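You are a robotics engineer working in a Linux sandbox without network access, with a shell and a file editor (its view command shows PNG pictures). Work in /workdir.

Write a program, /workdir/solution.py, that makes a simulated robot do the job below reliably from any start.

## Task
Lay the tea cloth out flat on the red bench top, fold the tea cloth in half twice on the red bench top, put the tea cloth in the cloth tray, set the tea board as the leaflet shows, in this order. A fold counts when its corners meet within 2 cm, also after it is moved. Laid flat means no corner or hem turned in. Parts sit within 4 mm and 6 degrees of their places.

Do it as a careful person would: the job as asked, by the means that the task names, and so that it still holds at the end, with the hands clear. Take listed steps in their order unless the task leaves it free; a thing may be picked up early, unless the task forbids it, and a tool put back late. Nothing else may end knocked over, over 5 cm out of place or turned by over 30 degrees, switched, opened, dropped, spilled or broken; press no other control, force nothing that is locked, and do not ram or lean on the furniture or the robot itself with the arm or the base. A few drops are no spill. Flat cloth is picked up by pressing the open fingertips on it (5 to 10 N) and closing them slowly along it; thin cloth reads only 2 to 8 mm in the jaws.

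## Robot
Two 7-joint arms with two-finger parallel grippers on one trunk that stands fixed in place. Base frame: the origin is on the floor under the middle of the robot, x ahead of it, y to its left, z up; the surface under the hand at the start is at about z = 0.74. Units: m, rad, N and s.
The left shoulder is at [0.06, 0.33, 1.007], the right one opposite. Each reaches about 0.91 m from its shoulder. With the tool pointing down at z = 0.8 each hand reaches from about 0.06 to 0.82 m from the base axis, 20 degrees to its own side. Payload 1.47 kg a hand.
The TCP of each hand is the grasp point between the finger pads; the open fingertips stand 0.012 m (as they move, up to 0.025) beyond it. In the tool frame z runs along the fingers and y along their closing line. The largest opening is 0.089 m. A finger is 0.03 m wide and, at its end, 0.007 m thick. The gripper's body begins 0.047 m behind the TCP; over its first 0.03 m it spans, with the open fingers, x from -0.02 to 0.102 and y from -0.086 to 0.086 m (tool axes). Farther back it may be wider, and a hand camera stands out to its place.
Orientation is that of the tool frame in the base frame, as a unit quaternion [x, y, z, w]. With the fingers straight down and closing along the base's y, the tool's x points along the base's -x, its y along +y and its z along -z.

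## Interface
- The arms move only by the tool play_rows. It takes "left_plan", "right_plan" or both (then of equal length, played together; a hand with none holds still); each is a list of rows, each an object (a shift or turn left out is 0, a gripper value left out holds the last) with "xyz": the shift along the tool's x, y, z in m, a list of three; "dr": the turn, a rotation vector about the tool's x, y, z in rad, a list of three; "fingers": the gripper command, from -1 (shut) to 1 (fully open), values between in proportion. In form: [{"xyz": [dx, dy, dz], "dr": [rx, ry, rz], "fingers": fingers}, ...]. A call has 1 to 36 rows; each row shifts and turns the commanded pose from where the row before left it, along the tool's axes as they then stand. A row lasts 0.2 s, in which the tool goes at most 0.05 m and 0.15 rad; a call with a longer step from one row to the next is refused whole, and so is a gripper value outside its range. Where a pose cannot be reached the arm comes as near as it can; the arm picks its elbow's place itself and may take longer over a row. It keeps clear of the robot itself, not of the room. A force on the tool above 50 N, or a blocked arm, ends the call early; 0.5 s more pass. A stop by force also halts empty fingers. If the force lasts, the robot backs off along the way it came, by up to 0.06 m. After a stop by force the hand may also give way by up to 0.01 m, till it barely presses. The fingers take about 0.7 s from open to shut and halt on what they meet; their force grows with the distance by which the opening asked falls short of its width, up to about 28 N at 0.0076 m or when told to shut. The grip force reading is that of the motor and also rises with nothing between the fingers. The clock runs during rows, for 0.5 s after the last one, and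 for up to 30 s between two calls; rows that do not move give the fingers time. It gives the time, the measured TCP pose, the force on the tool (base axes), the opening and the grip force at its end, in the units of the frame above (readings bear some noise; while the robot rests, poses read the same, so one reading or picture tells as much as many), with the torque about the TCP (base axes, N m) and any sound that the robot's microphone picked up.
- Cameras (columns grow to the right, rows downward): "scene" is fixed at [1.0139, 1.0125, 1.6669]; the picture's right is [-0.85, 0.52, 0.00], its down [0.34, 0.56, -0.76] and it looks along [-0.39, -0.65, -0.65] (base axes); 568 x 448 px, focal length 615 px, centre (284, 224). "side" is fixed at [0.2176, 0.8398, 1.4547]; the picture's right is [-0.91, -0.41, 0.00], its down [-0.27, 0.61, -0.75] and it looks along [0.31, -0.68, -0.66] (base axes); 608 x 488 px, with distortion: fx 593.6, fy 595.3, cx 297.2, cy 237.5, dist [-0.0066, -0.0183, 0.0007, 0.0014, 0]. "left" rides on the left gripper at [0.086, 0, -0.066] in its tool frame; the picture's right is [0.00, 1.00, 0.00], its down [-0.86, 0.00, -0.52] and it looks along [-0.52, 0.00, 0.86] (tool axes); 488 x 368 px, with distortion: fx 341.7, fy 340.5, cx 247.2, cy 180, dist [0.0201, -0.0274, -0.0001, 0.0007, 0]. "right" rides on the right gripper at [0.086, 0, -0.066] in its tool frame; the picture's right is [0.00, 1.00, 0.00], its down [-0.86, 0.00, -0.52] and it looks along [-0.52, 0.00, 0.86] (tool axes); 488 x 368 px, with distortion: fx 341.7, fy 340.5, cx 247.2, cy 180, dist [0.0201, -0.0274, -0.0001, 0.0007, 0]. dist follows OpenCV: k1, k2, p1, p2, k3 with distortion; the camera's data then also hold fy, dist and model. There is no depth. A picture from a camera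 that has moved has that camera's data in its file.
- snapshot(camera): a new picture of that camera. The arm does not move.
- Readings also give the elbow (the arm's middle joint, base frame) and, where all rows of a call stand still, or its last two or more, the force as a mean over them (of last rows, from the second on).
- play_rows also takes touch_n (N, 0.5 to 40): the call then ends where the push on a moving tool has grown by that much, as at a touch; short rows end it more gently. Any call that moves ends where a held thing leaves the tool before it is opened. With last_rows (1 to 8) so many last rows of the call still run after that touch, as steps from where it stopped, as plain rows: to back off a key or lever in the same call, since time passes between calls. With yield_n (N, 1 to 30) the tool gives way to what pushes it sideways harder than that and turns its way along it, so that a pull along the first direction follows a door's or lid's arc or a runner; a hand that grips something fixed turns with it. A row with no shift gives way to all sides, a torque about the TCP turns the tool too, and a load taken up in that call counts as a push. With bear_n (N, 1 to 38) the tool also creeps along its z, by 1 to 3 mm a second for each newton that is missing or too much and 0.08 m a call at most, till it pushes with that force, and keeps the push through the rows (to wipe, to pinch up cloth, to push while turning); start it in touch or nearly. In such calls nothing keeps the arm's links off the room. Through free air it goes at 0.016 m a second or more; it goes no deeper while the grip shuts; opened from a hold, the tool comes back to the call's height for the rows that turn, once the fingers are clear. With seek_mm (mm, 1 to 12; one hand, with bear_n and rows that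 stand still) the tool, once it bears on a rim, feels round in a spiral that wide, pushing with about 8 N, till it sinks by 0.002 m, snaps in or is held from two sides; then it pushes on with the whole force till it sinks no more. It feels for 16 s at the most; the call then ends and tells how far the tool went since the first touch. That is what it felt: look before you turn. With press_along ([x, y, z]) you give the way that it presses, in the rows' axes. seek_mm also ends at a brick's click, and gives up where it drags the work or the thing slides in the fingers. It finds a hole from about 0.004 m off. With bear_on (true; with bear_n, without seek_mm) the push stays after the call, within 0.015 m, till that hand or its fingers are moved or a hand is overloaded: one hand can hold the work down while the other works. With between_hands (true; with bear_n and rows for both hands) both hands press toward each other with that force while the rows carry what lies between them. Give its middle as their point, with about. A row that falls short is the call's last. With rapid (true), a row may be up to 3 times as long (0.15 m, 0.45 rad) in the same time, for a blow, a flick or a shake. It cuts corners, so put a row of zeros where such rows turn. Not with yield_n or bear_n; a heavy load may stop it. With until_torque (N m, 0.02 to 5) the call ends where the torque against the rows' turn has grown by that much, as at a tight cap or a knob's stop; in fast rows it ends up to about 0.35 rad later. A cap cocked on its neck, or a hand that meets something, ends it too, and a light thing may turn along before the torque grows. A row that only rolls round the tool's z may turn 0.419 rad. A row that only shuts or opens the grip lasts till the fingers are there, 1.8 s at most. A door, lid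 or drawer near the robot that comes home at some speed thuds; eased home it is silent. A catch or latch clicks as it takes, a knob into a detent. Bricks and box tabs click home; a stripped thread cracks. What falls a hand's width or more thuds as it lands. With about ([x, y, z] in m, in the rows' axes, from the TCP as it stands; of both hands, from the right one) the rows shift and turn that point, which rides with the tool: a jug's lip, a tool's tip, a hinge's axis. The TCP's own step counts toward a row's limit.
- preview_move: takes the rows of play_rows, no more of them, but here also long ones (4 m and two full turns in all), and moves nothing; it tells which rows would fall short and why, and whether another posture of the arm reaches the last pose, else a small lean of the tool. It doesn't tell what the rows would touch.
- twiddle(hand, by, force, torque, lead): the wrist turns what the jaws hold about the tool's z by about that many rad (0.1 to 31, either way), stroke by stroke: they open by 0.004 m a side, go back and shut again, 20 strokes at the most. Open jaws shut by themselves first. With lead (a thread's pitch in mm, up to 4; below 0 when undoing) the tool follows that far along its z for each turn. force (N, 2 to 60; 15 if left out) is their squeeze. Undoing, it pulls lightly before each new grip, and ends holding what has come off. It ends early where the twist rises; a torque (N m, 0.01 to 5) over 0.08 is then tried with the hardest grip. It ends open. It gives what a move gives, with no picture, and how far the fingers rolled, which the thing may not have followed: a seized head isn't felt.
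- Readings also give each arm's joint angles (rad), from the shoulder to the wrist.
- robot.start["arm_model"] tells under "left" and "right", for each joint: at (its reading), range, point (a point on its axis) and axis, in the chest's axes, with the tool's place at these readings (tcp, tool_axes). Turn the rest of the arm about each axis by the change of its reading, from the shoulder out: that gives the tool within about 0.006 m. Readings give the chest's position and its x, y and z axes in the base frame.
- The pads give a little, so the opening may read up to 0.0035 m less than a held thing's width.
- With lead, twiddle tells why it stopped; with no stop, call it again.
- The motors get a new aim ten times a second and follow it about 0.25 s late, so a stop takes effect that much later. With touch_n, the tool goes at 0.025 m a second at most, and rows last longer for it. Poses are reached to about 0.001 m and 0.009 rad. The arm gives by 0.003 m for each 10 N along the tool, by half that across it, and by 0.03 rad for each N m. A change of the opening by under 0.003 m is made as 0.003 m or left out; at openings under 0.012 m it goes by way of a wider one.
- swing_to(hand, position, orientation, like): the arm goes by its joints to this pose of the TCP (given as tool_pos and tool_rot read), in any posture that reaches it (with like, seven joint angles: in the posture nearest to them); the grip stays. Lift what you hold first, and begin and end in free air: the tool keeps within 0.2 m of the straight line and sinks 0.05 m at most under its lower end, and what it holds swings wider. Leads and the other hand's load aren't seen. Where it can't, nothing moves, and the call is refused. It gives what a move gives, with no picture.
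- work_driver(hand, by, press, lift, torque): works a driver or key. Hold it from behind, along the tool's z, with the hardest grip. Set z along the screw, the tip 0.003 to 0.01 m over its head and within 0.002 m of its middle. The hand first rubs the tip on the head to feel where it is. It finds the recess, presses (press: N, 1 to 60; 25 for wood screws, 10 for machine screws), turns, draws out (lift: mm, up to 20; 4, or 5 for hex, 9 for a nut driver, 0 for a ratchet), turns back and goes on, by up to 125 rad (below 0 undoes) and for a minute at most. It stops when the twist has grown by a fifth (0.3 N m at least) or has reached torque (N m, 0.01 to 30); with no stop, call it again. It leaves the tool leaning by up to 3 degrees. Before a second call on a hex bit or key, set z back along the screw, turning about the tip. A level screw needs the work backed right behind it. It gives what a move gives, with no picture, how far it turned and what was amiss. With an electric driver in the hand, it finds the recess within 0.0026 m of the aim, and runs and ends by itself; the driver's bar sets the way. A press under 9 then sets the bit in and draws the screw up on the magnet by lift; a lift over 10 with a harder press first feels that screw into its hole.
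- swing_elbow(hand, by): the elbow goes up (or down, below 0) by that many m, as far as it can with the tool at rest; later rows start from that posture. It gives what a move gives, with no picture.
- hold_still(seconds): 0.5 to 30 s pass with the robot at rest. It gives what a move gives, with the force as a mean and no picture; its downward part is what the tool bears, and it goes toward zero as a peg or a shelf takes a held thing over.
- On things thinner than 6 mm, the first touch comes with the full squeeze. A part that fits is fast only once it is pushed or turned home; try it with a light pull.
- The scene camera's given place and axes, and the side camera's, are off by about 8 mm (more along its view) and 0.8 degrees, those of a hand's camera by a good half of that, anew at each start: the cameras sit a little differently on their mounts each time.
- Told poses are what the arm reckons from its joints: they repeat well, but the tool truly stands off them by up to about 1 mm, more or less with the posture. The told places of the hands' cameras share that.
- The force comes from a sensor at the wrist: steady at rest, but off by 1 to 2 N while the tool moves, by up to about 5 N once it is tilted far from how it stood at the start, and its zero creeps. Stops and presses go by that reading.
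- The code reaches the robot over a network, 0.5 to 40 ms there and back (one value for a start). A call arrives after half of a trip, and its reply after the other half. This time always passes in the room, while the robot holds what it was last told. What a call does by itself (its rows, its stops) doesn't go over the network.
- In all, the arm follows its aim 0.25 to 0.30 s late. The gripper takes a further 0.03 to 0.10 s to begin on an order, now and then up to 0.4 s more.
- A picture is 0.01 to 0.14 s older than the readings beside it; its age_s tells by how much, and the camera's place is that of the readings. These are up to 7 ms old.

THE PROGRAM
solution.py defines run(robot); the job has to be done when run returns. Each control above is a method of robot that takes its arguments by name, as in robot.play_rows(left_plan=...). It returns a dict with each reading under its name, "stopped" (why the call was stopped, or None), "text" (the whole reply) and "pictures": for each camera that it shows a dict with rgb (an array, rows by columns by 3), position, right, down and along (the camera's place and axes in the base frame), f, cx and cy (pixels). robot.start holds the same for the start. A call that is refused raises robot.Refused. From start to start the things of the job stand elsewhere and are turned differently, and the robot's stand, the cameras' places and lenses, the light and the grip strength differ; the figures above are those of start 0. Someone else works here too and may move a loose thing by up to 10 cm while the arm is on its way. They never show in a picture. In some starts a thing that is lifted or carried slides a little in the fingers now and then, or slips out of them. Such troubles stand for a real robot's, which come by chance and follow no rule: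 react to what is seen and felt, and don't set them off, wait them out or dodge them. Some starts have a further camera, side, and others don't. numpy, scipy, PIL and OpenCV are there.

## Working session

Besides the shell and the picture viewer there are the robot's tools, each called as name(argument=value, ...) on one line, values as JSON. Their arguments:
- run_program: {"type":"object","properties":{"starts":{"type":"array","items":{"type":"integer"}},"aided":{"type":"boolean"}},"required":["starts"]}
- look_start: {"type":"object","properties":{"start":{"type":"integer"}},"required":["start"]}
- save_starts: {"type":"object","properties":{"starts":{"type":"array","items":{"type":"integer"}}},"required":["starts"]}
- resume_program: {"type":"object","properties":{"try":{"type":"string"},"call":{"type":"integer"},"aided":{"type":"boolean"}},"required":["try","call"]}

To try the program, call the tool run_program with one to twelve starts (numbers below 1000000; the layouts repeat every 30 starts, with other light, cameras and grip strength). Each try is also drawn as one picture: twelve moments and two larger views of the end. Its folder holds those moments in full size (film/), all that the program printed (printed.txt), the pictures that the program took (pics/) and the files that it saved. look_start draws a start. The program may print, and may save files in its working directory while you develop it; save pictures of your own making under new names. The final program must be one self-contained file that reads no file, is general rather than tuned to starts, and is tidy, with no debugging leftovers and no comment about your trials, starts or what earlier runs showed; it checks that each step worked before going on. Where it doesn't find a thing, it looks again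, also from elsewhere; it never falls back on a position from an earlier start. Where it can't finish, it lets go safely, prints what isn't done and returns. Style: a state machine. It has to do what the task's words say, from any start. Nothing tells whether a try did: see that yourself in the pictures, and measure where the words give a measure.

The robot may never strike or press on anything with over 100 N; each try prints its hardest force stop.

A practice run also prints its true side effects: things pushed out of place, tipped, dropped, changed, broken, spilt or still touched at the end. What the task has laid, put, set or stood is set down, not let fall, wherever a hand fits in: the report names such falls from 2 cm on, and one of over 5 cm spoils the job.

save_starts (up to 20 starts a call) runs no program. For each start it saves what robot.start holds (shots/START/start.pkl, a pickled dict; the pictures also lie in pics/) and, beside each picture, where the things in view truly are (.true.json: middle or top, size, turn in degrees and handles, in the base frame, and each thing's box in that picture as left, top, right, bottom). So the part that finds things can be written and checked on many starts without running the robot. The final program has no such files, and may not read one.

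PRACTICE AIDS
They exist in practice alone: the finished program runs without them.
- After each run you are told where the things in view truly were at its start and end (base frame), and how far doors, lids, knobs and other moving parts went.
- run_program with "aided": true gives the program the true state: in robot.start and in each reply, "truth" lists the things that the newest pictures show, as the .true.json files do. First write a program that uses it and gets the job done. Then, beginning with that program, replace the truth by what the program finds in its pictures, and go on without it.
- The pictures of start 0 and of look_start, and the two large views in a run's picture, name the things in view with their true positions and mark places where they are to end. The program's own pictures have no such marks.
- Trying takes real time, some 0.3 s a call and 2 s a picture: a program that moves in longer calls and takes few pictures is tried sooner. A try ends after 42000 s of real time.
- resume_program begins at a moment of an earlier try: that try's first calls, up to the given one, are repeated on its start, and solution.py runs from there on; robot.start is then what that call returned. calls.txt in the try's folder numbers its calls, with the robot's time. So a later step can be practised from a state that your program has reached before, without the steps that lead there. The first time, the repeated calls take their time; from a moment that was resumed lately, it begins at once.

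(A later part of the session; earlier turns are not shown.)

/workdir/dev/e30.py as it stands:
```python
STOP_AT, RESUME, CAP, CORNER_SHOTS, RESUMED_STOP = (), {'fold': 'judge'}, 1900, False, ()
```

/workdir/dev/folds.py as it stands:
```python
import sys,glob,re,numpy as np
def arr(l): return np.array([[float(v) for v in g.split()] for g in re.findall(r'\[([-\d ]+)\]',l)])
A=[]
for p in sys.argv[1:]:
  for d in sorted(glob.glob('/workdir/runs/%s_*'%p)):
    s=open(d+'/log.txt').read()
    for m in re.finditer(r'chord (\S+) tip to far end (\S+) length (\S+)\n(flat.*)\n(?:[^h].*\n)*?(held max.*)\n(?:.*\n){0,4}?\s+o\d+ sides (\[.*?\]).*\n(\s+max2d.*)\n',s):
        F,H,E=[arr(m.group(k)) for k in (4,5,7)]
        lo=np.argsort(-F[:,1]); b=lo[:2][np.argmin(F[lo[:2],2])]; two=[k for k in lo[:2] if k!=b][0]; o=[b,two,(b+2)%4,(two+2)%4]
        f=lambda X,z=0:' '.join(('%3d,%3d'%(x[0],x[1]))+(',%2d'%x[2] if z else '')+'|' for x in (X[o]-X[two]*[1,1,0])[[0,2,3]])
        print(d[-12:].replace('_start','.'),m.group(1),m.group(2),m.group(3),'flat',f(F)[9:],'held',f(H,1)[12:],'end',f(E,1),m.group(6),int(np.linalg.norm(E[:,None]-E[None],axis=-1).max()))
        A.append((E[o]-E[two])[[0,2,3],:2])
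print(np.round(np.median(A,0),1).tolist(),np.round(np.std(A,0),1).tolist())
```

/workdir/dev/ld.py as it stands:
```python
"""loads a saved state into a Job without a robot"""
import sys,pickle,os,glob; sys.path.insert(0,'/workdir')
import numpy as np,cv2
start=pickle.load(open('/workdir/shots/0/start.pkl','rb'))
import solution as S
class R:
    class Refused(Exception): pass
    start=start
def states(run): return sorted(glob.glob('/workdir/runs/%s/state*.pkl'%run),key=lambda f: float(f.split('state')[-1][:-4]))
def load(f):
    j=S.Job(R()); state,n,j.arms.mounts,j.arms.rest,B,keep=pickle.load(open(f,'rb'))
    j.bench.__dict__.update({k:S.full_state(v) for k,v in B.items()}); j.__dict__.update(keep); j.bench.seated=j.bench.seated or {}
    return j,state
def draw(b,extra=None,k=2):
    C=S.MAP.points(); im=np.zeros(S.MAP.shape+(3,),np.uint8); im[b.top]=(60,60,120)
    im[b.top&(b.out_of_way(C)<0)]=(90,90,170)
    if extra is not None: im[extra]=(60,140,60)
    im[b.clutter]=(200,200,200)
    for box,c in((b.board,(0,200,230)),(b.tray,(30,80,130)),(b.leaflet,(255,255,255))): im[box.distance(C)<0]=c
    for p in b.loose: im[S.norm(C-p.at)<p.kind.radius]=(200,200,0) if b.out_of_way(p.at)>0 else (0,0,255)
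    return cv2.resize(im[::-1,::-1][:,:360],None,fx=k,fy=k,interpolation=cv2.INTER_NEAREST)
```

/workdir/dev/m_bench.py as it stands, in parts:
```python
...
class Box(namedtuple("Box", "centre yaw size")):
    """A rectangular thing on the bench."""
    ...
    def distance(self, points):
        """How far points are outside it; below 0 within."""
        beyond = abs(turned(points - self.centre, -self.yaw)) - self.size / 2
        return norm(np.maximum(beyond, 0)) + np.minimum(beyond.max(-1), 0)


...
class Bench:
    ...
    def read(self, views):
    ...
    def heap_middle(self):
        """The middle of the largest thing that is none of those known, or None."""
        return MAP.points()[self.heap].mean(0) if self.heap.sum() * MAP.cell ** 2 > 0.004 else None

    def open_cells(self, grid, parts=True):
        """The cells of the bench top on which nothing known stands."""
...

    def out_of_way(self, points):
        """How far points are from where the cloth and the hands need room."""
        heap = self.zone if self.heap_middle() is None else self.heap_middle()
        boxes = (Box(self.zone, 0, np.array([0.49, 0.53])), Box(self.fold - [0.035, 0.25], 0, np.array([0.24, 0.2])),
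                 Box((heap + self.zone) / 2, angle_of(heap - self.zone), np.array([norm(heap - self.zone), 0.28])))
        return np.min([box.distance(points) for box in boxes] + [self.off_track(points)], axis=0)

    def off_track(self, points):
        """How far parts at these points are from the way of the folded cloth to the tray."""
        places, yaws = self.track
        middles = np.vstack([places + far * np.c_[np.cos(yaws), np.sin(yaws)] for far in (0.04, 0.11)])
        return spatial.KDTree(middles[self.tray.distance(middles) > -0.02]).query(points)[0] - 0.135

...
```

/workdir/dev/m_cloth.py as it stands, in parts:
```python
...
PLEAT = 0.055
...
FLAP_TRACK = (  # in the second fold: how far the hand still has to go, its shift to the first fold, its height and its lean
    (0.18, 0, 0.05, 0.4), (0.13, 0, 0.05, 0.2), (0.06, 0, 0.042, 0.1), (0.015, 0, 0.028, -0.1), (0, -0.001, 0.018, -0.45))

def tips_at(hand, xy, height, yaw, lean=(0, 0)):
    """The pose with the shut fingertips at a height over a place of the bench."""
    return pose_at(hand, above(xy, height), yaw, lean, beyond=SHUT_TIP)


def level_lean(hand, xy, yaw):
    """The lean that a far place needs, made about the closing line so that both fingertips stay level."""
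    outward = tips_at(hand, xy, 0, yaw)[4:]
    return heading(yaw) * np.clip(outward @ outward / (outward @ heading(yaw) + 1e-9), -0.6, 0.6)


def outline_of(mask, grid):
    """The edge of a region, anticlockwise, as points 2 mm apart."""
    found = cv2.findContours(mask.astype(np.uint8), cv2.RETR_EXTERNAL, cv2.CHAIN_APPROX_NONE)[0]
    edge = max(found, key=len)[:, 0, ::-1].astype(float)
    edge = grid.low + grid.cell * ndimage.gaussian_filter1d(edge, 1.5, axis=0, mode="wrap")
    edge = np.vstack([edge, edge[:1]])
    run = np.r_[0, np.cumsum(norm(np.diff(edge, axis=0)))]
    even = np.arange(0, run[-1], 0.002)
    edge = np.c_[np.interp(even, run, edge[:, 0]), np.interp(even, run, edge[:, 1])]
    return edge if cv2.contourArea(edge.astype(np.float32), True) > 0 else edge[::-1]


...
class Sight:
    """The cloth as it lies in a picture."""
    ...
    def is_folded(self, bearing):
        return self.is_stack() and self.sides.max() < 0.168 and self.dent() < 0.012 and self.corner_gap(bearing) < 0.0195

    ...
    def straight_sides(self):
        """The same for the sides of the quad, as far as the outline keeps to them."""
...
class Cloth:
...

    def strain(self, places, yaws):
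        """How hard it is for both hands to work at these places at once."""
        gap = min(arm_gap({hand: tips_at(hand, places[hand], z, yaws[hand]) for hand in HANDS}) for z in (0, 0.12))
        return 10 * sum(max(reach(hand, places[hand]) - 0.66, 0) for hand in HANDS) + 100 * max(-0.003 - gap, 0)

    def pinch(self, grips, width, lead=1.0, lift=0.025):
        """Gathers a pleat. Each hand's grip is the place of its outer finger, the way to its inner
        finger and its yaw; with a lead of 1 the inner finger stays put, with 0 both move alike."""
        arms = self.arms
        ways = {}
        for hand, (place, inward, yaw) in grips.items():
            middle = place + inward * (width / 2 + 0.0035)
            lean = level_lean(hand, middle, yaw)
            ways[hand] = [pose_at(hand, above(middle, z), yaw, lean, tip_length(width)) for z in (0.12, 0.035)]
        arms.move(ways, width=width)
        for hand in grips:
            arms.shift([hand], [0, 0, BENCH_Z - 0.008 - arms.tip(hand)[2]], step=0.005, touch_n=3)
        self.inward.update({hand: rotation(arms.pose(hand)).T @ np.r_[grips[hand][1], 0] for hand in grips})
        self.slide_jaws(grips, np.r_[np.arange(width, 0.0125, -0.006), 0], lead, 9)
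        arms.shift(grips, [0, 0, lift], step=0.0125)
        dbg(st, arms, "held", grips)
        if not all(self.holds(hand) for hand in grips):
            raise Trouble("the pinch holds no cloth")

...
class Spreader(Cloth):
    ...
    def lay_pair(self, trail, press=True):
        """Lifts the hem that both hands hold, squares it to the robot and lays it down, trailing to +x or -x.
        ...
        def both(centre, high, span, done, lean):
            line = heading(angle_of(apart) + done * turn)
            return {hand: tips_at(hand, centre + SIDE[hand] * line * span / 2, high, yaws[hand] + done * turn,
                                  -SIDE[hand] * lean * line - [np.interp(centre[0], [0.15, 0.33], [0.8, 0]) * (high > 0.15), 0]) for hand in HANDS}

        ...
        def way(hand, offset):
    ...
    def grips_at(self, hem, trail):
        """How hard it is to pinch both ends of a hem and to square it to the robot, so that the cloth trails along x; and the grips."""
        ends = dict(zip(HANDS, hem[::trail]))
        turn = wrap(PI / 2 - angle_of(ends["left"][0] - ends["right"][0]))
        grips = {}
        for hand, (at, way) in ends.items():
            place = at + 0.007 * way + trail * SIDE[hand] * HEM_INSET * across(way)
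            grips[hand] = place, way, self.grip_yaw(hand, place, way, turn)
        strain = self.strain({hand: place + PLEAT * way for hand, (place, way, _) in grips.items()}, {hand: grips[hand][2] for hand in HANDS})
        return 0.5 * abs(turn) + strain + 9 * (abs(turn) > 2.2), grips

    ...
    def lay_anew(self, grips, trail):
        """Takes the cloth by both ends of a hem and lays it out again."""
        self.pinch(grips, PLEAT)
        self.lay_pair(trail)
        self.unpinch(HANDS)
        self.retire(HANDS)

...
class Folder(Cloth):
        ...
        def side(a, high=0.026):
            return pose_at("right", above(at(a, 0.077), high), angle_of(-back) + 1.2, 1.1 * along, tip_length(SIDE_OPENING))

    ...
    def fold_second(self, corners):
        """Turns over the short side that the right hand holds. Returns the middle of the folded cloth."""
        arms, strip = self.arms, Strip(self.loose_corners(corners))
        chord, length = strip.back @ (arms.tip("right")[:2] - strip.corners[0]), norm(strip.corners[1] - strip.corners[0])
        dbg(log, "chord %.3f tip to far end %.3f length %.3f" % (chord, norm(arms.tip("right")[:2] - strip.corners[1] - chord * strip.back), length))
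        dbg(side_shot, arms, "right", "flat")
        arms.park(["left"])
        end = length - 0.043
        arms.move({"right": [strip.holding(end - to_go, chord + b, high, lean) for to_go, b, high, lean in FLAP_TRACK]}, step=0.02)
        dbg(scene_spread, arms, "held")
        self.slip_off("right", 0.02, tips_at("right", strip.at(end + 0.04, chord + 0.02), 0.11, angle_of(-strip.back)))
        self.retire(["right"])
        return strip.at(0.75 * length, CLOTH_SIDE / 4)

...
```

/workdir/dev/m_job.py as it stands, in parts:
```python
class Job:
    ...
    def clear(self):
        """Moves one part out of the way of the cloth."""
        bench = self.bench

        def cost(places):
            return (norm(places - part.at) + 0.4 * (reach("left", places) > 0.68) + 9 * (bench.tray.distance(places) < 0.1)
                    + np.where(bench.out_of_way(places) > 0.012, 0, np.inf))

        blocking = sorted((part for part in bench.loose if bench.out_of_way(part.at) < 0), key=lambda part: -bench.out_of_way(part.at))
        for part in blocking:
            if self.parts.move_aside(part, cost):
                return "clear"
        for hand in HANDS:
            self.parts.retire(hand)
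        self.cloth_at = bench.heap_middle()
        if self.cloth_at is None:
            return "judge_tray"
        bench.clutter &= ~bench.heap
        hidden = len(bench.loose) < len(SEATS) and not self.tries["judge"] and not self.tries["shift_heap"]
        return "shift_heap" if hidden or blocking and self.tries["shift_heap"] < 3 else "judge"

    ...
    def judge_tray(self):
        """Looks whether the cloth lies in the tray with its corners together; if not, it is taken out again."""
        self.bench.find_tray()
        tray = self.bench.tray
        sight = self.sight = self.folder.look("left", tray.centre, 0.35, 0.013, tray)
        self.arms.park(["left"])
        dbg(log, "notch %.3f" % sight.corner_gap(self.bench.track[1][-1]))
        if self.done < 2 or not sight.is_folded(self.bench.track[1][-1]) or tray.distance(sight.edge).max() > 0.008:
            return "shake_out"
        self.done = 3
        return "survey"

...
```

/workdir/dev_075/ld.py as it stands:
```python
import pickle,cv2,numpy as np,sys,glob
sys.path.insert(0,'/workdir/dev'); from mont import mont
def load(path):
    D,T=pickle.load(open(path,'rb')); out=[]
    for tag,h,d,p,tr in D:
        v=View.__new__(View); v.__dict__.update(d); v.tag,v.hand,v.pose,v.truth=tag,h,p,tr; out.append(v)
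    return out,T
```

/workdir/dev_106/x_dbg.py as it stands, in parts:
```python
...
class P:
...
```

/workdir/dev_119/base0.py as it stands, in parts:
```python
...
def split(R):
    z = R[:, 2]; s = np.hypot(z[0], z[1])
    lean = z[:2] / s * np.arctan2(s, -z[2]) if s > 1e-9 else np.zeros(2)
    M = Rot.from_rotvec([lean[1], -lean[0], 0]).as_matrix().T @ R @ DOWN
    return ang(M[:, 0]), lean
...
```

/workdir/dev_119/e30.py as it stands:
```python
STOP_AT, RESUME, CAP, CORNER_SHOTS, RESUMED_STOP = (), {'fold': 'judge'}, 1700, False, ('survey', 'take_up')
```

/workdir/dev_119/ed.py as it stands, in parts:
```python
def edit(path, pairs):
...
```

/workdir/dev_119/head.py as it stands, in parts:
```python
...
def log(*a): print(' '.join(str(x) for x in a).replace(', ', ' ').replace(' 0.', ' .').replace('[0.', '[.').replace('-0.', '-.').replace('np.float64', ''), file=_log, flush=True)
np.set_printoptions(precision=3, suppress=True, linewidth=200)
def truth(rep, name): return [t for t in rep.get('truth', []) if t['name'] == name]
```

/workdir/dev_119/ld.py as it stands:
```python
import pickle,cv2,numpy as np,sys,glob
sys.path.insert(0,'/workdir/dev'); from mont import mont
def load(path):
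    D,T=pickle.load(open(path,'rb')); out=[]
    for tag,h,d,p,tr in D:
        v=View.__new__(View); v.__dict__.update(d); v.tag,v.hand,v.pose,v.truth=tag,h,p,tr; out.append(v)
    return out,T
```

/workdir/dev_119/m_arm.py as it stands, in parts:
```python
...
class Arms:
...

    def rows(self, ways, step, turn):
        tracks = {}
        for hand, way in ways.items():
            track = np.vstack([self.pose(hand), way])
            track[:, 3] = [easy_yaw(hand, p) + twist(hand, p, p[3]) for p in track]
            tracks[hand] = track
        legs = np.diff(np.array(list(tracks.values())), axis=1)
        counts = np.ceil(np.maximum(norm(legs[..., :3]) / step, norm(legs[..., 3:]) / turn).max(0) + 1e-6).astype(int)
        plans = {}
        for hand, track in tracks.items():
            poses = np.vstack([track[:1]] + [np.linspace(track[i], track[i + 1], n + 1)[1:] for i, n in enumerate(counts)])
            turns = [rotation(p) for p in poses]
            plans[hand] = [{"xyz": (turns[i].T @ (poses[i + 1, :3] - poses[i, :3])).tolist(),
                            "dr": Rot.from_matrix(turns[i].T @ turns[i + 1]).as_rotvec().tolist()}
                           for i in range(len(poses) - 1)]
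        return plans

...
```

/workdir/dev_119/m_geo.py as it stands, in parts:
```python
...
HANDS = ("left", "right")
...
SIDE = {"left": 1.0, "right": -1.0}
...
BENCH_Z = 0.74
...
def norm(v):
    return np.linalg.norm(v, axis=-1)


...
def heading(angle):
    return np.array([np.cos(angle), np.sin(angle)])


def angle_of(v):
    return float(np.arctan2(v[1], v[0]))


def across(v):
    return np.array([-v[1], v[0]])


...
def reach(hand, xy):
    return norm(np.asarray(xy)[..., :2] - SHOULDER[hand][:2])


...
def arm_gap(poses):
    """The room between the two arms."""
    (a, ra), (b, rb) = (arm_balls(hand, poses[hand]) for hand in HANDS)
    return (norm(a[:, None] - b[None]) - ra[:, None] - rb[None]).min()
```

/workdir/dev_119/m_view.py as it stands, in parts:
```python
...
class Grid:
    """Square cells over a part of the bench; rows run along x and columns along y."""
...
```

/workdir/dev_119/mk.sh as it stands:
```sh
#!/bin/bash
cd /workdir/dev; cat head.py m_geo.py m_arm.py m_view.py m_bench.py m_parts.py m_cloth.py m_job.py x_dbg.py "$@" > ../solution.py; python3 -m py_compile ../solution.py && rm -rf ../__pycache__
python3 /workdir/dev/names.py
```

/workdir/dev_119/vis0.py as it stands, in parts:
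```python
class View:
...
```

```bash
cd /workdir; cat >> dev/ld.py <<'E'
def sight(run,k,j=None,level=.002):
    d,low,t=pickle.load(open('/workdir/runs/%s/sight%02d.pkl'%(run,k),'rb')); v=S.View.__new__(S.View); v.__dict__.update(d); G=S.Grid(low,low+.6,.0015)
    s=S.Sight(v,G,j.bench.open_cells(G) if j else np.ones(G.shape,bool),level); s.t=t[0] if t else None; s.v=v; s.G=G; return s
E
sed -n '/^def hand_shape/,$p' dev/m_geo.py; sed -n '/^def easy_yaw/,/^def hand_shape/p' dev/m_geo.py; cd dev; python3 - <<'E'
from ld import *
S.log=lambda *a:None
for run,ks in (('123_start347',(6,10,21,25,29,32,37)),('123_start348',(6,9,12,16))):
  j,_=load(states(run)[-1]); sp=j.spreader
  for k in ks:
    s=sight(run,k,j); out=[]
    for hem in s.straight_sides():
        inward=S.across(hem[0][1])
        if abs(inward[1])<.7: continue
        for trail in (-1,1):
            c,g=sp.grips_at(hem,trail); P={h:p+S.PLEAT*w for h,(p,w,_) in g.items()}; Y={h:g[h][2] for h in S.HANDS}
            gap=min(S.arm_gap({h:S.tips_at(h,P[h],z,Y[h]) for h in S.HANDS}) for z in (0,.12))
            out.append('%s%+d c%.1f r%.2f gap%.3f'%('L' if inward[1]<0 else 'R',trail,c,max(S.reach(h,P[h]) for h in S.HANDS),gap))
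    print(k,' | '.join(out))
E
```

```text
def hand_shape(width):
    """Balls that cover the hand at an opening: x, y, z in the tool frame and radius."""
    finger = [(x, y, z, radius) for x in (-0.01, 0, 0.01)
              for y, z, radius in ((0.0035, tip_length(width) - 0.004, 0.005), (0.005, 0.003, 0.006), (0.009, -0.018, 0.009))]
    finger += [(0, 0.018, -0.042, 0.017), (0, 0.02, -0.065, 0.022)]
    return np.array([(x, side * (width / 2 + y), z, radius) for x, y, z, radius in finger for side in (-1, 1)]
                    + [(0, 0, -0.085, 0.038), (0.05, 0, -0.073, 0.025), (0.085, 0, -0.073, 0.026), (0, 0, -0.13, 0.06), (0, 0, -0.2, 0.06)])


def placed(poses, shape):
    return np.array([pose[:3] + shape[:, :3] @ rotation(pose).T for pose in poses])


def arm_balls(hand, pose, elbow=None):
    """The centres and radii of balls that cover an arm. An elbow that isn't given points upward."""
    R, shoulder = rotation(pose), SHOULDER[hand]
    centres = pose[:3] + HAND_BALLS[:, :3] @ R.T
    inward = unit(shoulder - centres[-1])
    wrist = centres[-1] + 0.076 * unit(inward - R[:, 2] * (inward @ R[:, 2]))
    if elbow is None:
        way, length = unit(wrist - shoulder), norm(wrist - shoulder)
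        along = np.clip((UPPER_ARM ** 2 - FOREARM ** 2 + length ** 2) / (2 * length), -UPPER_ARM, UPPER_ARM)
        elbow = shoulder + along * way + np.sqrt(UPPER_ARM ** 2 - along ** 2) * unit([0, 0, 1] - way * way[2])
    links = np.vstack([np.linspace(wrist, elbow, 7), np.linspace(elbow, shoulder, 5)[1:]])
    return np.vstack([centres, links]), np.r_[HAND_BALLS[:, 3], np.full(len(links), 0.062)]


def arm_gap(poses):
    """The room between the two arms."""
    (a, ra), (b, rb) = (arm_balls(hand, poses[hand]) for hand in HANDS)
    return (norm(a[:, None] - b[None]) - ra[:, None] - rb[None]).min()
def easy_yaw(hand, point):
    """The yaw at which the last joint stands in the middle of its range."""
    return angle_of(point[:2] - SHOULDER[hand][:2]) + PI


def twist(hand, point, yaw):
    return wrap(yaw - easy_yaw(hand, point))


def flange_of(hand, pose):
    """Where the last joint is, seen from the shoulder."""
    return pose[:3] - 0.2467 * rotation(pose)[:, 2] - SHOULDER[hand]


def wrist_distance(hand, pose):
    z, flange = rotation(pose)[:, 2], flange_of(hand, pose)
    return norm(flange - 0.076 * unit(flange - z * (flange @ z)))


def reach(hand, xy):
    return norm(np.asarray(xy)[..., :2] - SHOULDER[hand][:2])


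def pose_at(hand, point, yaw, lean=(0, 0), beyond=0.0):
    """The pose with the spot `beyond` the TCP at a point, leaning outward if the reach needs it."""
    point = np.asarray(point, float)
    outward = unit(point[:2] - SHOULDER[hand][:2])
    for extra in np.arange(0, 0.9, 0.01):
        pose = np.r_[point, yaw, np.add(lean, extra * outward)]
        pose[:3] -= beyond * rotation(pose)[:, 2]
        if wrist_distance(hand, pose) < 0.636:
            break
    return pose


def view_pose(target, distance, yaw, tilt=CAMERA_TILT, hand=None):
    """The pose that aims a hand's camera at a target. The full tilt looks straight down; with
    the hand named, it looks as much aslant as keeps the wrist in reach and away from the shoulder."""
    outward = unit(target[:2] - SHOULDER[hand][:2]) if hand else 0
    for extra in sorted(np.arange(-0.6, 0.9, 0.02), key=abs):
        pose = np.r_[0, 0, 0, yaw, extra * outward - tilt * heading(yaw)]
        pose[:3] = target - rotation(pose) @ (CAMERA_AT + distance * CAMERA_AXES[:, 2])
        if not hand or wrist_distance(hand, pose) < 0.63 and norm(flange_of(hand, pose)[:2]) > 0.28:
            break
    return pose


def hand_shape(width):
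clock 00:44:37
6 R-1 c1.7 r0.76 gap-0.002 | R+1 c7.7 r0.65 gap-0.072 | L-1 c5.0 r0.66 gap-0.045 | L+1 c4.1 r0.58 gap-0.036
10 R-1 c3.9 r0.67 gap-0.033 | R+1 c4.5 r0.61 gap-0.040 | L-1 c1.8 r0.77 gap-0.001 | L+1 c7.0 r0.65 gap-0.065
21 R-1 c4.6 r0.71 gap-0.036 | R+1 c6.5 r0.61 gap-0.061 | L-1 c4.4 r0.71 gap-0.035 | L+1 c8.2 r0.62 gap-0.077
25 R-1 c3.4 r0.71 gap-0.023 | R+1 c6.9 r0.61 gap-0.065 | L-1 c4.3 r0.69 gap-0.035 | L+1 c7.2 r0.60 gap-0.067
29 R-1 c2.6 r0.71 gap-0.016 | R+1 c6.7 r0.60 gap-0.062 | L-1 c3.7 r0.69 gap-0.029 | L+1 c6.9 r0.59 gap-0.064
32 R-1 c3.8 r0.79 gap-0.020 | R+1 c7.2 r0.67 gap-0.067 | L-1 c4.8 r0.75 gap-0.035 | L+1 c8.5 r0.65 gap-0.080
37 R-1 c3.1 r0.72 gap-0.020 | R+1 c7.4 r0.62 gap-0.069 | L-1 c4.0 r0.67 gap-0.034 | L+1 c6.5 r0.57 gap-0.060
6 R-1 c2.6 r0.84 gap-0.004 | R+1 c7.5 r0.77 gap-0.059 | L-1 c7.6 r0.62 gap-0.071 | L+1 c3.9 r0.63 gap-0.035
9 R-1 c2.6 r0.80 gap-0.007 | R+1 c8.7 r0.69 gap-0.079 | L-1 c5.6 r0.68 gap-0.049 | L+1 c6.1 r0.63 gap-0.056
12 R-1 c2.8 r0.79 gap-0.009 | R+1 c7.3 r0.68 gap-0.067 | L-1 c4.1 r0.66 gap-0.037 | L+1 c6.7 r0.63 gap-0.062
16 R-1 c3.1 r0.85 gap-0.006 | R+1 c6.6 r0.72 gap-0.056 | L-1 c5.7 r0.73 gap-0.045 | L+1 c8.2 r0.70 gap-0.073
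```

```bash
cd /workdir/dev; grep -n 'HAND_BALLS =' -A3 m_geo.py; python3 - <<'E'
from ld import *
S.log=lambda *a:None
def ll(hand,xy,yaw,k):
    h=S.heading(yaw); base=-S.SIDE[hand]*k*h[1]; out=S.tips_at(hand,xy,0,yaw,base*h)[4:]-base*h
    return h*np.clip(base+out@out/(out@h+1e-9),-.6,.6)
for run,ks in (('123_start347',(6,10,21,25,29,32,37)),('123_start348',(6,9,12,16))):
  j,_=load(states(run)[-1]); sp=j.spreader
  for k in ks:
    s=sight(run,k,j); out=[]
    for hem in s.straight_sides():
        inward=S.across(hem[0][1])
        if abs(inward[1])<.7: continue
        for trail in (-1,1):
            c,g=sp.grips_at(hem,trail); P={h:p+S.PLEAT*w for h,(p,w,_) in g.items()}; Y={h:g[h][2] for h in S.HANDS}
            gap=[1000*min(S.arm_gap({h:S.tips_at(h,P[h],z,Y[h],ll(h,P[h],Y[h],q)) for h in S.HANDS}) for z in (0,.12)) for q in (0,.15,.25,.35)]
            out.append('%s%+d %4d%4d%4d%4d'%('L' if inward[1]<0 else 'R',trail,*gap))
    print(k,' | '.join(out))
E
```

```text
12:HAND_BALLS = np.array([  # x, y, z in the tool frame and radius
13-    [0, 0, 0.005, 0.022], [0, 0.03, -0.055, 0.04], [0, -0.03, -0.055, 0.04], [0, 0, -0.11, 0.058],
14-    [-0.03, 0, -0.11, 0.035], [0.088, 0, -0.072, 0.03], [0, 0, -0.18, 0.05], [0, 0, -0.25, 0.06]])
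15-
clock 00:44:49
6 R-1   26  30  32  39 | R+1  -71 -11  33  40 | L-1  -44  12  17  23 | L+1  -36  16  21  29
10 R-1  -32  27  31  38 | R+1  -40  25  31  37 | L-1   35  38  41  46 | L+1  -64  -5  40  47
21 R-1  -32   0   5  12 | R+1  -60   5  11  20 | L-1  -34  -6   0   8 | L+1  -76  -8  -1   6
25 R-1  -20  10  15  22 | R+1  -64   3  17  25 | L-1  -34  -5   0   8 | L+1  -67  -5   1   9
29 R-1  -16  18  23  30 | R+1  -61   3  24  30 | L-1  -29   0   6  14 | L+1  -63   0   5  13
32 R-1   24  29  34  39 | R+1  -67   0  26  33 | L-1   -2   1   5  14 | L+1  -79  -6   6  14
37 R-1  -12  10  15  22 | R+1  -69  -1  17  24 | L-1  -34  -3   2  10 | L+1  -60  -3   3  11
6 R-1   19  25  29  34 | R+1  -48 -23  -1  21 | L-1  -70  -9  -3   4 | L+1  -34  -8  -1   7
9 R-1   27  33  37  42 | R+1  -78 -16  26  32 | L-1  -49  -8  -2   5 | L+1  -55  -5   1  10
12 R-1   27  32  36  41 | R+1  -67  -5  30  36 | L-1  -36   0   4  12 | L+1  -62   1   7  16
16 R-1   31  37  41  45 | R+1  -49  -7  37  43 | L-1  -18  -3   3  11 | L+1  -72   1   7  16
```

```bash
cd /workdir; python3 - <<'E'
import glob,re
for d in sorted(glob.glob('runs/107_*')+glob.glob('runs/12[0-3]_*')):
    L=open(d+'/log.txt').read().split('\n'); last=None
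    for i,l in enumerate(L):
        if l.startswith('>'): last=l.split()[1]
        m=re.search(r'(o\d+) sides .*true \(([\d.]+)',l)
        if m and last=='judge' and float(m[2])>=.98:
            nxt=next((x.split()[1] for x in L[i:] if x.startswith('>')),'')
            print(d[5:8],d[-3:],l[2:].replace('array','').replace('sides','').replace('(','').replace(')',''),nxt)
E
```

```text
107 332 o14  [295 295 290 290] area .996 cuts [3 4 6 4] dent 4 true 1.0 [296 292 297 292] [420 412] fold
107 333 o7  [292 291 289 288] area .976 cuts [2 6 3 3] dent 7 true 0.98 [293 291 290 286] [413 408] smooth
107 334 o8  [292 294 293 290] area .992 cuts [6 4 5 6] dent 2 true 0.99 [295 295 294 290] [419 412] fold
107 336 o12  [290 293 291 297] area .994 cuts [5 6 4 2] dent 3 true 0.99 [297 293 294 295] [413 420] fold
107 338 o8  [294 291 291 287] area .977 cuts [6 4 2 1] dent 5 true 0.99 [287 283 293 283] [414 397] smooth
107 338 o9  [290 290 291 294] area .986 cuts [6 4 4 3] dent 3 true 0.98 [295 290 294 288] [413 413] smooth
107 338 o10  [293 295 293 296] area 1.004 cuts [5 3 3 4] dent 2 true 1.0 [294 292 297 290] [420 410] fold
107 339 o5  [293 290 293 297] area .996 cuts [4 5 4 2] dent 2 true 1.0 [297 293 292 291] [418 412] fold
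107 340 o11  [296 295 294 295] area 1.009 cuts [4 4 4 2] dent 2 true 0.99 [295 290 296 295] [417 414] fold
107 342 o6  [293 292 295 292] area .996 cuts [5 1 4 5] dent 3 true 0.98 [291 291 295 294] [415 413] fold
107 343 o7  [290 289 293 294] area .986 cuts [3 5 7 4] dent 2 true 0.98 [292 290 295 293] [420 407] smooth
107 343 o8  [295 294 294 292] area 1.001 cuts [3 7 6 4] dent 2 true 1.0 [295 294 294 293] [417 415] fold
107 345 o5  [292 291 285 291] area .976 cuts [-1  7  7  4] dent 3 true 0.98 [296 290 290 292] [409 416] lay_anew
107 345 o7  [290 292 294 291] area .988 cuts [5 6 4 3] dent 2 true 0.99 [294 291 294 293] [420 409] smooth
107 345 o8  [295 293 293 294] area 1.001 cuts [2 5 6 5] dent 2 true 1.0 [296 293 294 294] [420 412] fold
122 343 o11  [291 293 292 289] area .986 cuts [9 4 4 5] dent 3 true 0.99 [292 291 295 294] [416 413] smooth
122 343 o12  [292 293 291 293] area .993 cuts [8 4 5 4] dent 3 true 0.99 [292 293 295 294] [416 415] fold
123 346 o5  [291 292 292 293] area .988 cuts [ 5  3 11  0] dent 2 true 0.98 [282 290 291 286] [412 400] smooth
123 346 o6  [294 295 294 293] area 1.005 cuts [6 6 9 2] dent 2 true 0.99 [287 293 294 289] [421 401] fold
123 348 o15  [296 277 289 303] area .973 cuts [ 2  5 17  5] dent 18 true 0.99 [276 291 294 250] [416 366] tow
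123 348 o16  [289 297 287 294] area .982 cuts [ 5  6 19  1] dent 19 true 0.98 [272 286 295 248] [415 360] turn_over
123 348 o30  [289 293 296 287] area .984 cuts [5 8 5 4] dent 2 true 0.98 [290 292 290 285] [408 410] smooth
123 348 o31  [296 296 292 294] area 1.007 cuts [8 4 3 5] dent 2 true 0.98 [294 295 295 286] [417 410] fold
123 349 o18  [296 293 297 293] area 1.009 cuts [5 3 3 4] dent 2 true 1.0 [296 293 296 295] [417 417] fold
123 350 o5  [291 288 290 295] area .984 cuts [2 4 9 4] dent 3 true 0.99 [294 291 292 293] [417 411] smooth
123 350 o6  [294 293 293 295] area 1.002 cuts [2 4 7 5] dent 2 true 1.0 [296 294 292 294] [417 414] fold
123 351 o6  [295 295 293 294] area 1.006 cuts [2 5 3 6] dent 2 true 0.98 [296 293 294 295] [419 414] fold
123 352 o9  [294 296 295 293] area 1.007 cuts [ 4  5 13  4] dent 3 true 1.0 [289 295 295 293] [418 412] smooth
123 352 o10  [293 295 298 295] area 1.011 cuts [ 3  5 12  3] dent 3 true 1.0 [292 295 296 294] [419 414] tow
123 352 o11  [287 296 296 296] area 1.000 cuts [ 4  4 14  4] dent 5 true 0.99 [286 290 294 293] [416 407] lay_anew
123 352 o13  [291 294 296 297] area 1.004 cuts [ 5  3 12  3] dent 3 true 1.0 [290 293 294 293] [414 412] smooth
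123 352 o14  [294 296 297 296] area 1.014 cuts [ 4  3 12  2] dent 2 true 1.0 [292 295 296 295] [421 412] lay_anew
123 352 o16  [295 295 295 295] area 1.009 cuts [ 4  4  5 10] dent 3 true 1.0 [292 295 295 293] [415 416] fold
123 353 o7  [295 291 291 293] area .995 cuts [5 6 5 2] dent 2 true 0.99 [296 293 292 296] [421 412] fold
123 361 o11  [292 294 293 293] area .999 cuts [2 0 4 8] dent 4 true 1.0 [295 296 295 293] [417 417] fold
123 365 o18  [296 291 291 289] area .987 cuts [4 7 3 2] dent 2 true 0.99 [293 292 289 294] [415 411] smooth
123 365 o19  [294 294 293 293] area .999 cuts [4 8 3 2] dent 2 true 0.99 [295 293 293 293] [417 414] fold
123 371 o12  [294 296 293 288] area .995 cuts [10  3 -1  0] dent 2 true 0.98 [293 293 290 290] [416 409] fold
```

```bash
cd /workdir; grep -a -h -B3 -e TROUBLE runs/123_start{346,348,349,350,351,352,353,361,365,371}/log.txt | grep -v -e '^>' -e max2d -e sides | cut -c1-260; sed -n 1,30p dev/m_geo.py; cat dev/ed.py
```

```text
  lid [ .663 -.286] seen lean .00 twists .0 .0 (array([2.8 .9]) 0 [.74 .77]) t 111.8
   carry 19 top .000 w .0178 lean 0 gap .010 [ .663 -.286  .794  3.206] [ .52  -.46   .784  2.866]
   CARRY FAILED .0 [ .64  -.313  .794 -3.114  .006  .006] 120.8
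TROUBLE a move was stopped: stopped in row 4 (right hand): the held thing left the tool; the commanded pose is now the measured one [.419 .58  1.08 ] [ .64  -.314  .844] call 87
--
hems [((6.3) -3.1 -1)]
   held | l [ .724 -.088  .758] w0.0133 | r [ .728 -.206  .761] w0.0133 
TROUBLE the pinch holds no cloth [ .716 -.087  .781] [ .728 -.206  .786] call 716
--
notch .026
TROUBLE the folds are not clean [ .43  -.019  .988] [ .49  -.551  1.08 ] call 866
--
relay cup left [ .621 -.062] [.46 .84]
width .0
TROUBLE the grip on the cup is not right [ .616 -.06   .831] [ .491 -.409  1.08 ] call 116
--
   SEEK dz .0051 [-3.676 -8.991]
   carry 21 top .022 w .0432 lean 0 gap .010 [.479 .532 .829 3.645] [ .56   .781  .799 -2.416]
   hover [-.4  . ]
TROUBLE the caddy does not go into its place [.559 .781 .854] [ .491 -.504  1.08 ] call 533
--
   SEEK dz .0088 [-2.189 -5.238]
   carry 50 top .022 w .0421 lean 0 gap .010 [.408 .535 .822 4.276] [ .44  -.161  .781  2.226]
   hover [-.7 -.2]
TROUBLE the cup does not go into its place [ .44  -.16   .844] [ .489 -.504  1.081] call 723
--
   SEEK dz .0092 [-.773 -2.674]
   carry 50 top .022 w .0421 lean 0 gap .010 [.409 .537 .823 4.279] [ .441 -.164  .781  2.229]
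   hover [-.1  .6]
TROUBLE the cup does not go into its place [ .442 -.164  .841] [ .491 -.509  1.079] call 789
--
survey 8 0
width .0
TROUBLE the grip on the pot is not right [.419 .658 .845] [ .49  -.515  1.079] call 381
--
   carry 58 top .074 w .0573 lean 0 gap .002 [.406 .492 .883 3.58 ] [.395 .508 .836 3.63 ]
   CARRY FAILED .0 [ .481  .338  .81  -3.124  .004  .   ] 805.2
TROUBLE a move was stopped: stopped in row 11 (left hand): the held thing left the tool; the commanded pose is now the measured one [.481 .338 .86 ] [ .491 -.515  1.08 ] call 450
--
   carry 40 top .083 w .0179 lean 0 gap .002 [.409 .498 .877 3.591] [.395 .508 .854 3.63 ]
   CARRY FAILED .0 [.565 .041 .793 2.624 .001 .004] 952.6
TROUBLE a move was stopped: stopped in row 5 (left hand): the held thing left the tool; the commanded pose is now the measured one [.566 .041 .844] [ .489 -.515  1.081] call 540
--
  strainer [ .501 -.148] seen lean .00 twists .0 .6 (array([-.2  2.4]) 0 [.74 .785]) t 226.6
   carry 21 top .000 w .0576 lean 0 gap .010 [ .5   -.147  .808  3.534] [ .72  -.3    .798  3.787]
   CARRY FAILED .0024 [ .545 -.178  .808 -2.714 -.001  .004] 236.0
TROUBLE a move was stopped: stopped in row 6 (right hand): the held thing left the tool; the commanded pose is now the measured one [.421 .581 1.079] [ .545 -.177  .859] call 149
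--
   carry 53 top .074 w .0581 lean 0 gap .002 [.399 .66  .882 3.913] [.389 .672 .836 3.947]
   CARRY FAILED .0 [ .525  .022  .809  2.555  .004 -.001] 937.2
TROUBLE a move was stopped: stopped in row 7 (left hand): the held thing left the tool; the commanded pose is now the measured one [.524 .023 .859] [ .49  -.404  1.081] call 514
--
   carry 49 top .074 w .0572 lean 0 gap .002 [.4   .66  .883 3.913] [.389 .673 .836 3.947]
   CARRY FAILED .0 [ .509  .358  .809 -3.08   .006  .   ] 1011.7
TROUBLE a move was stopped: stopped in row 26 (left hand): the held thing left the tool; the commanded pose is now the measured one [.509 .358 .86 ] [ .489 -.405  1.079] call 563
--
relay cup right [ .396 -.099] [ .68 -.28]
  cup [ .398 -.093] seen lean .00 twists .0 .0 (array([ 6.1 -1.4]) 0 [.74 .778]) t 227.1
width .0
TROUBLE the grip on the cup is not right [.421 .58  1.079] [ .397 -.094  .831] call 148
--
   SEEK dz .0051 [-3.392 -8.212]
   carry 14 top .022 w .0563 lean 0 gap .010 [.436 .626 .827 3.844] [ .56   .719  .796 -2.488]
   hover [ .3 -.4]
TROUBLE the pot does not go into its place [.56  .719 .851] [ .49  -.463  1.081] call 727
PI = np.pi
HANDS = ("left", "right")
OTHER = {"left": "right", "right": "left"}
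SIDE = {"left": 1.0, "right": -1.0}
SHOULDER = {"left": np.array([0.06, 0.33, 1.007]), "right": np.array([0.06, -0.33, 1.007])}
BENCH_Z = 0.74
OPEN = 0.089
UPPER_ARM, FOREARM = 0.298, 0.351
CAMERA_AT = np.array([0.086, 0.0, -0.066])
CAMERA_AXES = np.array([[0, 1, 0], [-0.855, 0, -0.518], [-0.518, 0, 0.855]]).T
CAMERA_TILT = 0.545
HAND_BALLS = np.array([  # x, y, z in the tool frame and radius
    [0, 0, 0.005, 0.022], [0, 0.03, -0.055, 0.04], [0, -0.03, -0.055, 0.04], [0, 0, -0.11, 0.058],
    [-0.03, 0, -0.11, 0.035], [0.088, 0, -0.072, 0.03], [0, 0, -0.18, 0.05], [0, 0, -0.25, 0.06]])


class Trouble(Exception):
    """A step did not come out as it should."""


def wrap(angle):
    return (angle + PI) % (2 * PI) - PI


def norm(v):
    return np.linalg.norm(v, axis=-1)


def unit(v):
    return np.asarray(v, float) / max(norm(v), 1e-12)
def edit(path, pairs):
    path='/workdir/dev/'+path; s=open(path).read()
    for old,new in pairs:
        if isinstance(old,tuple):
            i=s.index(old[0]); j=s.index(old[1],i+1) if old[1] else len(s); assert s.count(old[0])==1,old; s=s[:i]+new+s[j:]
        else:
            assert s.count(old)==1, (path, s.count(old), old); s=s.replace(old,new)
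    open(path,'w').write(s)
```

```bash
cd /workdir; cp -r dev dev_123; cd dev; cat > /tmp/e.py <<'E'
from ed import edit
edit('m_cloth.py',[
("(0.015, 0, 0.028, -0.1), (0, -0.001, 0.018, -0.45))","(0.015, 0.0015, 0.028, -0.1), (0, 0.0025, 0.018, -0.45))"),
("end = length - 0.043","end = length - 0.042"),
(("def level_lean","def outline_of"),'''def splay(hand, way):
    """The lean about a line along which both hands work that keeps each arm on its own side."""
    return -0.25 * SIDE[hand] * way[0] * across(way)


def level_lean(hand, xy, yaw, lean):
    """A lean together with what a far place needs, made about the closing line so that both fingertips stay level."""
    outward = tips_at(hand, xy, 0, yaw, lean)[4:] - lean
    return heading(yaw) * np.clip(heading(yaw) @ lean + outward @ outward / (outward @ heading(yaw) + 1e-9), -0.6, 0.6)


'''),
('''    def strain(self, places, yaws):
        """How hard it is for both hands to work at these places at once."""
        gap = min(arm_gap({hand: tips_at(hand, places[hand], z, yaws[hand]) for hand in HANDS}) for z in (0, 0.12))
''','''    def strain(self, places, yaws, splayed=False):
        """How hard it is for both hands to work at these places at once."""
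        gap = min(arm_gap({hand: tips_at(hand, places[hand], z, yaws[hand], splayed * splay(hand, across(heading(yaws[hand])))) for hand in HANDS})
                  for z in (0, 0.12))
'''),
("def pinch(self, grips, width, lead=1.0, lift=0.025):","def pinch(self, grips, width, lead=1.0, lift=0.025, splayed=False):"),
("lean = level_lean(hand, middle, yaw)","lean = level_lean(hand, middle, yaw, splayed * splay(hand, inward))"),
("""                                  -SIDE[hand] * lean * line - [np.interp(centre[0], [0.15, 0.33], [0.8, 0]) * (high > 0.15), 0]) for hand in HANDS}""",
"""                                  splay(hand, line) - SIDE[hand] * lean * line - [homeward, 0]) for hand in HANDS}"""),
("""            line = heading(angle_of(apart) + done * turn)
""","""            line, homeward = heading(angle_of(apart) + done * turn), np.interp(centre[0], [0.15, 0.33], [0.8, 0]) * (high > 0.15)
"""),
("{hand: grips[hand][2] for hand in HANDS})\n","{hand: grips[hand][2] for hand in HANDS}, True)\n"),
("""        self.pinch(grips, PLEAT)
        self.lay_pair(trail)""","""        self.pinch(grips, PLEAT, splayed=True)
        self.lay_pair(trail)"""),
("""        self.pinch(grips, PLEAT)
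        self.lay_pair(1, press""","""        self.pinch(grips, PLEAT, splayed=True)
        self.lay_pair(1, press"""),
])
edit('m_arm.py',[
('''    def rows(self, ways, step, turn):
''','''    def rows(self, ways, step, turn):
        """Cuts ways into rows. Close to the bench, a hand sinks slowly, so that it meets nothing hard at speed."""
'''),
('''        legs = np.diff(np.array(list(tracks.values())), axis=1)
        counts = np.ceil(np.maximum(norm(legs[..., :3]) / step, norm(legs[..., 3:]) / turn).max(0) + 1e-6).astype(int)
''','''        stages = np.array(list(tracks.values()))
        legs = np.diff(stages, axis=1)
        sinks = -legs[..., 2] * (stages[:, 1:, 2] < BENCH_Z + 0.07)
        counts = np.ceil(np.max([norm(legs[..., :3]) / step, norm(legs[..., 3:]) / turn, sinks / 0.01], axis=(0, 1)) + 1e-6).astype(int)
'''),
])
edit('m_bench.py',[
(("    def out_of_way","    def off_track"),'''    def off_zone(self, points):
        """How far points are from where the cloth and the hands need room till it is folded."""
        heap = self.zone if self.heap_middle() is None else self.heap_middle()
        boxes = (Box(self.zone, 0, np.array([0.49, 0.53])), Box(self.fold - [0.035, 0.25], 0, np.array([0.24, 0.2])),
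                 Box((heap + self.zone) / 2, angle_of(heap - self.zone), np.array([norm(heap - self.zone), 0.28])))
        return np.min([box.distance(points) for box in boxes], axis=0)

    def hindrance(self, points, folded, margin=0.0):
        """How much parts at these points are in the way: greatly if of the next step, a little if of another one."""
        now, later = (self.off_zone(points), self.off_track(points))[::-1 if folded else 1]
        return np.where(now < margin, 2 + 30 * (margin - now), later < margin)

'''),
])
edit('m_job.py',[
(("        def cost(places):","        for part in blocking"),'''        def cost(places):
            hindrance = bench.hindrance(places, folded, 0.012)
            return (norm(places - part.at) + 0.4 * (reach("left", places) > 0.68) + 9 * (bench.tray.distance(places) < 0.1)
                    + np.where(hindrance < bench.hindrance(part.at, folded) - 0.5, 10 * hindrance, np.inf))

        blocking = sorted((part for part in bench.loose if bench.hindrance(part.at, folded) > folded), key=lambda part: bench.hindrance(part.at, folded))
'''),
('''        """Moves one part out of the way of the cloth."""
        bench = self.bench
''','''        """Moves one part out of the way of the cloth."""
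        bench, folded = self.bench, self.done == 2
'''),
('''        return "shift_heap" if hidden or blocking and self.tries["shift_heap"] < 3 else "judge"''',
'''        stuck = not folded and self.tries["shift_heap"] < 3 and any(bench.off_zone(part.at) < -0.04 for part in blocking)
        return "shift_heap" if hidden or stuck else "judge"'''),
('''        if self.done < 2 or not sight.is_folded(self.bench.track[1][-1]) or tray.distance(sight.edge).max() > 0.008:
            return "shake_out"
        self.done = 3
        return "survey"''','''        if self.done < 2:
            return "shake_out"
        self.done = 3 if sight.is_folded(self.bench.track[1][-1]) and tray.distance(sight.edge).max() < 0.008 else 0
        return "survey"'''),
])
E
PYTHONPATH=. python3 /tmp/e.py && sed -i 's/b.out_of_way(C)<0/b.hindrance(C,False)>0/; s/b.out_of_way(p.at)>0/b.hindrance(p.at,False)==0/' ld.py && ./mk.sh e30.py && cat > clr.py <<'E'
"""replays the clearing offline from the first survey of runs"""
from ld import *
import time
S.log=lambda *a:None
ims=[]
for p in sys.argv[1:]:
  for d in sorted(glob.glob('/workdir/runs/%s*'%p)):
    F=states(d.split('/')[-1])
    if len(F)<2: continue
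    j,s=load(F[1])
    if s!='clear': continue
    moves=[]
    def relay(h,part,at): moves.append(h[0]); part.at=at
    j.parts.relay=relay; j.parts.retire=lambda h:None; j.tries=S.Counter(); t=time.time()
    while (r:=j.clear())=='clear' and len(moves)<30: pass
    b=j.bench; H=[round(float(b.hindrance(q.at,False)),1) for q in b.loose]
    print(d[-12:],int(d[-3:])%30,''.join(moves),r,[h for h in H if h],'%.0fs'%(time.time()-t))
    if max(H)>0: ims.append(draw(b))
if ims: cv2.imwrite('/workdir/view/a.png',np.vstack(ims[:4]))
E
python3 clr.py 123_ 107_
```

```text
clock 00:46:26
123_start346 16 lrllrll judge [] 1s
123_start347 17 rrll judge [] 0s
123_start348 18 rrrrll judge [] 0s
123_start349 19 llllll judge [] 0s
123_start350 20 lrrrrrrl judge [] 1s
123_start351 21 rrlrrl judge [] 1s
123_start352 22 rrrllll judge [] 1s
123_start353 23 llrrrrl judge [] 1s
123_start361 1 rlllrrr judge [] 1s
123_start365 5 lrlllrrr judge [] 1s
123_start367 7 lllllll judge [1.0, 1.0] 1s
123_start371 11 lllrlrll judge [] 1s
107_start330 0 rlrrl judge [] 0s
107_start332 2 rllrl judge [] 0s
107_start333 3 lrrllrll judge [] 1s
107_start334 4 lrrrll judge [] 1s
107_start336 6 llrrrrll judge [] 1s
107_start338 8 rrll judge [] 0s
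107_start339 9 rrrlll judge [] 0s
107_start340 10 llrrrll judge [] 1s
107_start342 12 lrllrlrr judge [] 1s
107_start343 13 rrrlrrll judge [] 1s
107_start344 14 rrrrrl judge [] 1s
107_start345 15 rlrlllrr judge [] 1s
```

```bash
cd /workdir; sed -i 's/1900/2500/' dev/e30.py; dev/mk.sh e30.py; python3 dev/mock3.py -q 107 120 121 | cut -c1-200
```

```text
clock 00:46:51
== 107
zone [.525 .   ] near .325 far .76 parts 8
   REACH left slide_jaws 0.657 [ 0.801  0.402  0.777  2.092  0.053 -0.039]
107 calls 564 time 934 cpu 16 Counter({'set_board': 15, 'judge': 8, 'clear': 5, 'tow': 3, 'smooth': 2, 'wake': 1, 'shake_out': 1, 'lay_anew': 1, 'fold': 1, 'stow': 1, 'judge_tray': 1, 'survey': 1})
== 120
zone [.525 .   ] near .325 far .82 parts 8
120 calls 583 time 966 cpu 17 Counter({'set_board': 15, 'judge': 8, 'clear': 6, 'tow': 3, 'smooth': 2, 'wake': 1, 'shake_out': 1, 'lay_anew': 1, 'fold': 1, 'stow': 1, 'judge_tray': 1, 'survey': 1})
== 121
zone [.48 .  ] near .275 far .8 parts 8
121 calls 548 time 913 cpu 18 Counter({'set_board': 12, 'clear': 8, 'judge': 8, 'tow': 3, 'smooth': 2, 'wake': 1, 'shake_out': 1, 'lay_anew': 1, 'fold': 1, 'stow': 1, 'judge_tray': 1, 'survey': 1})
```

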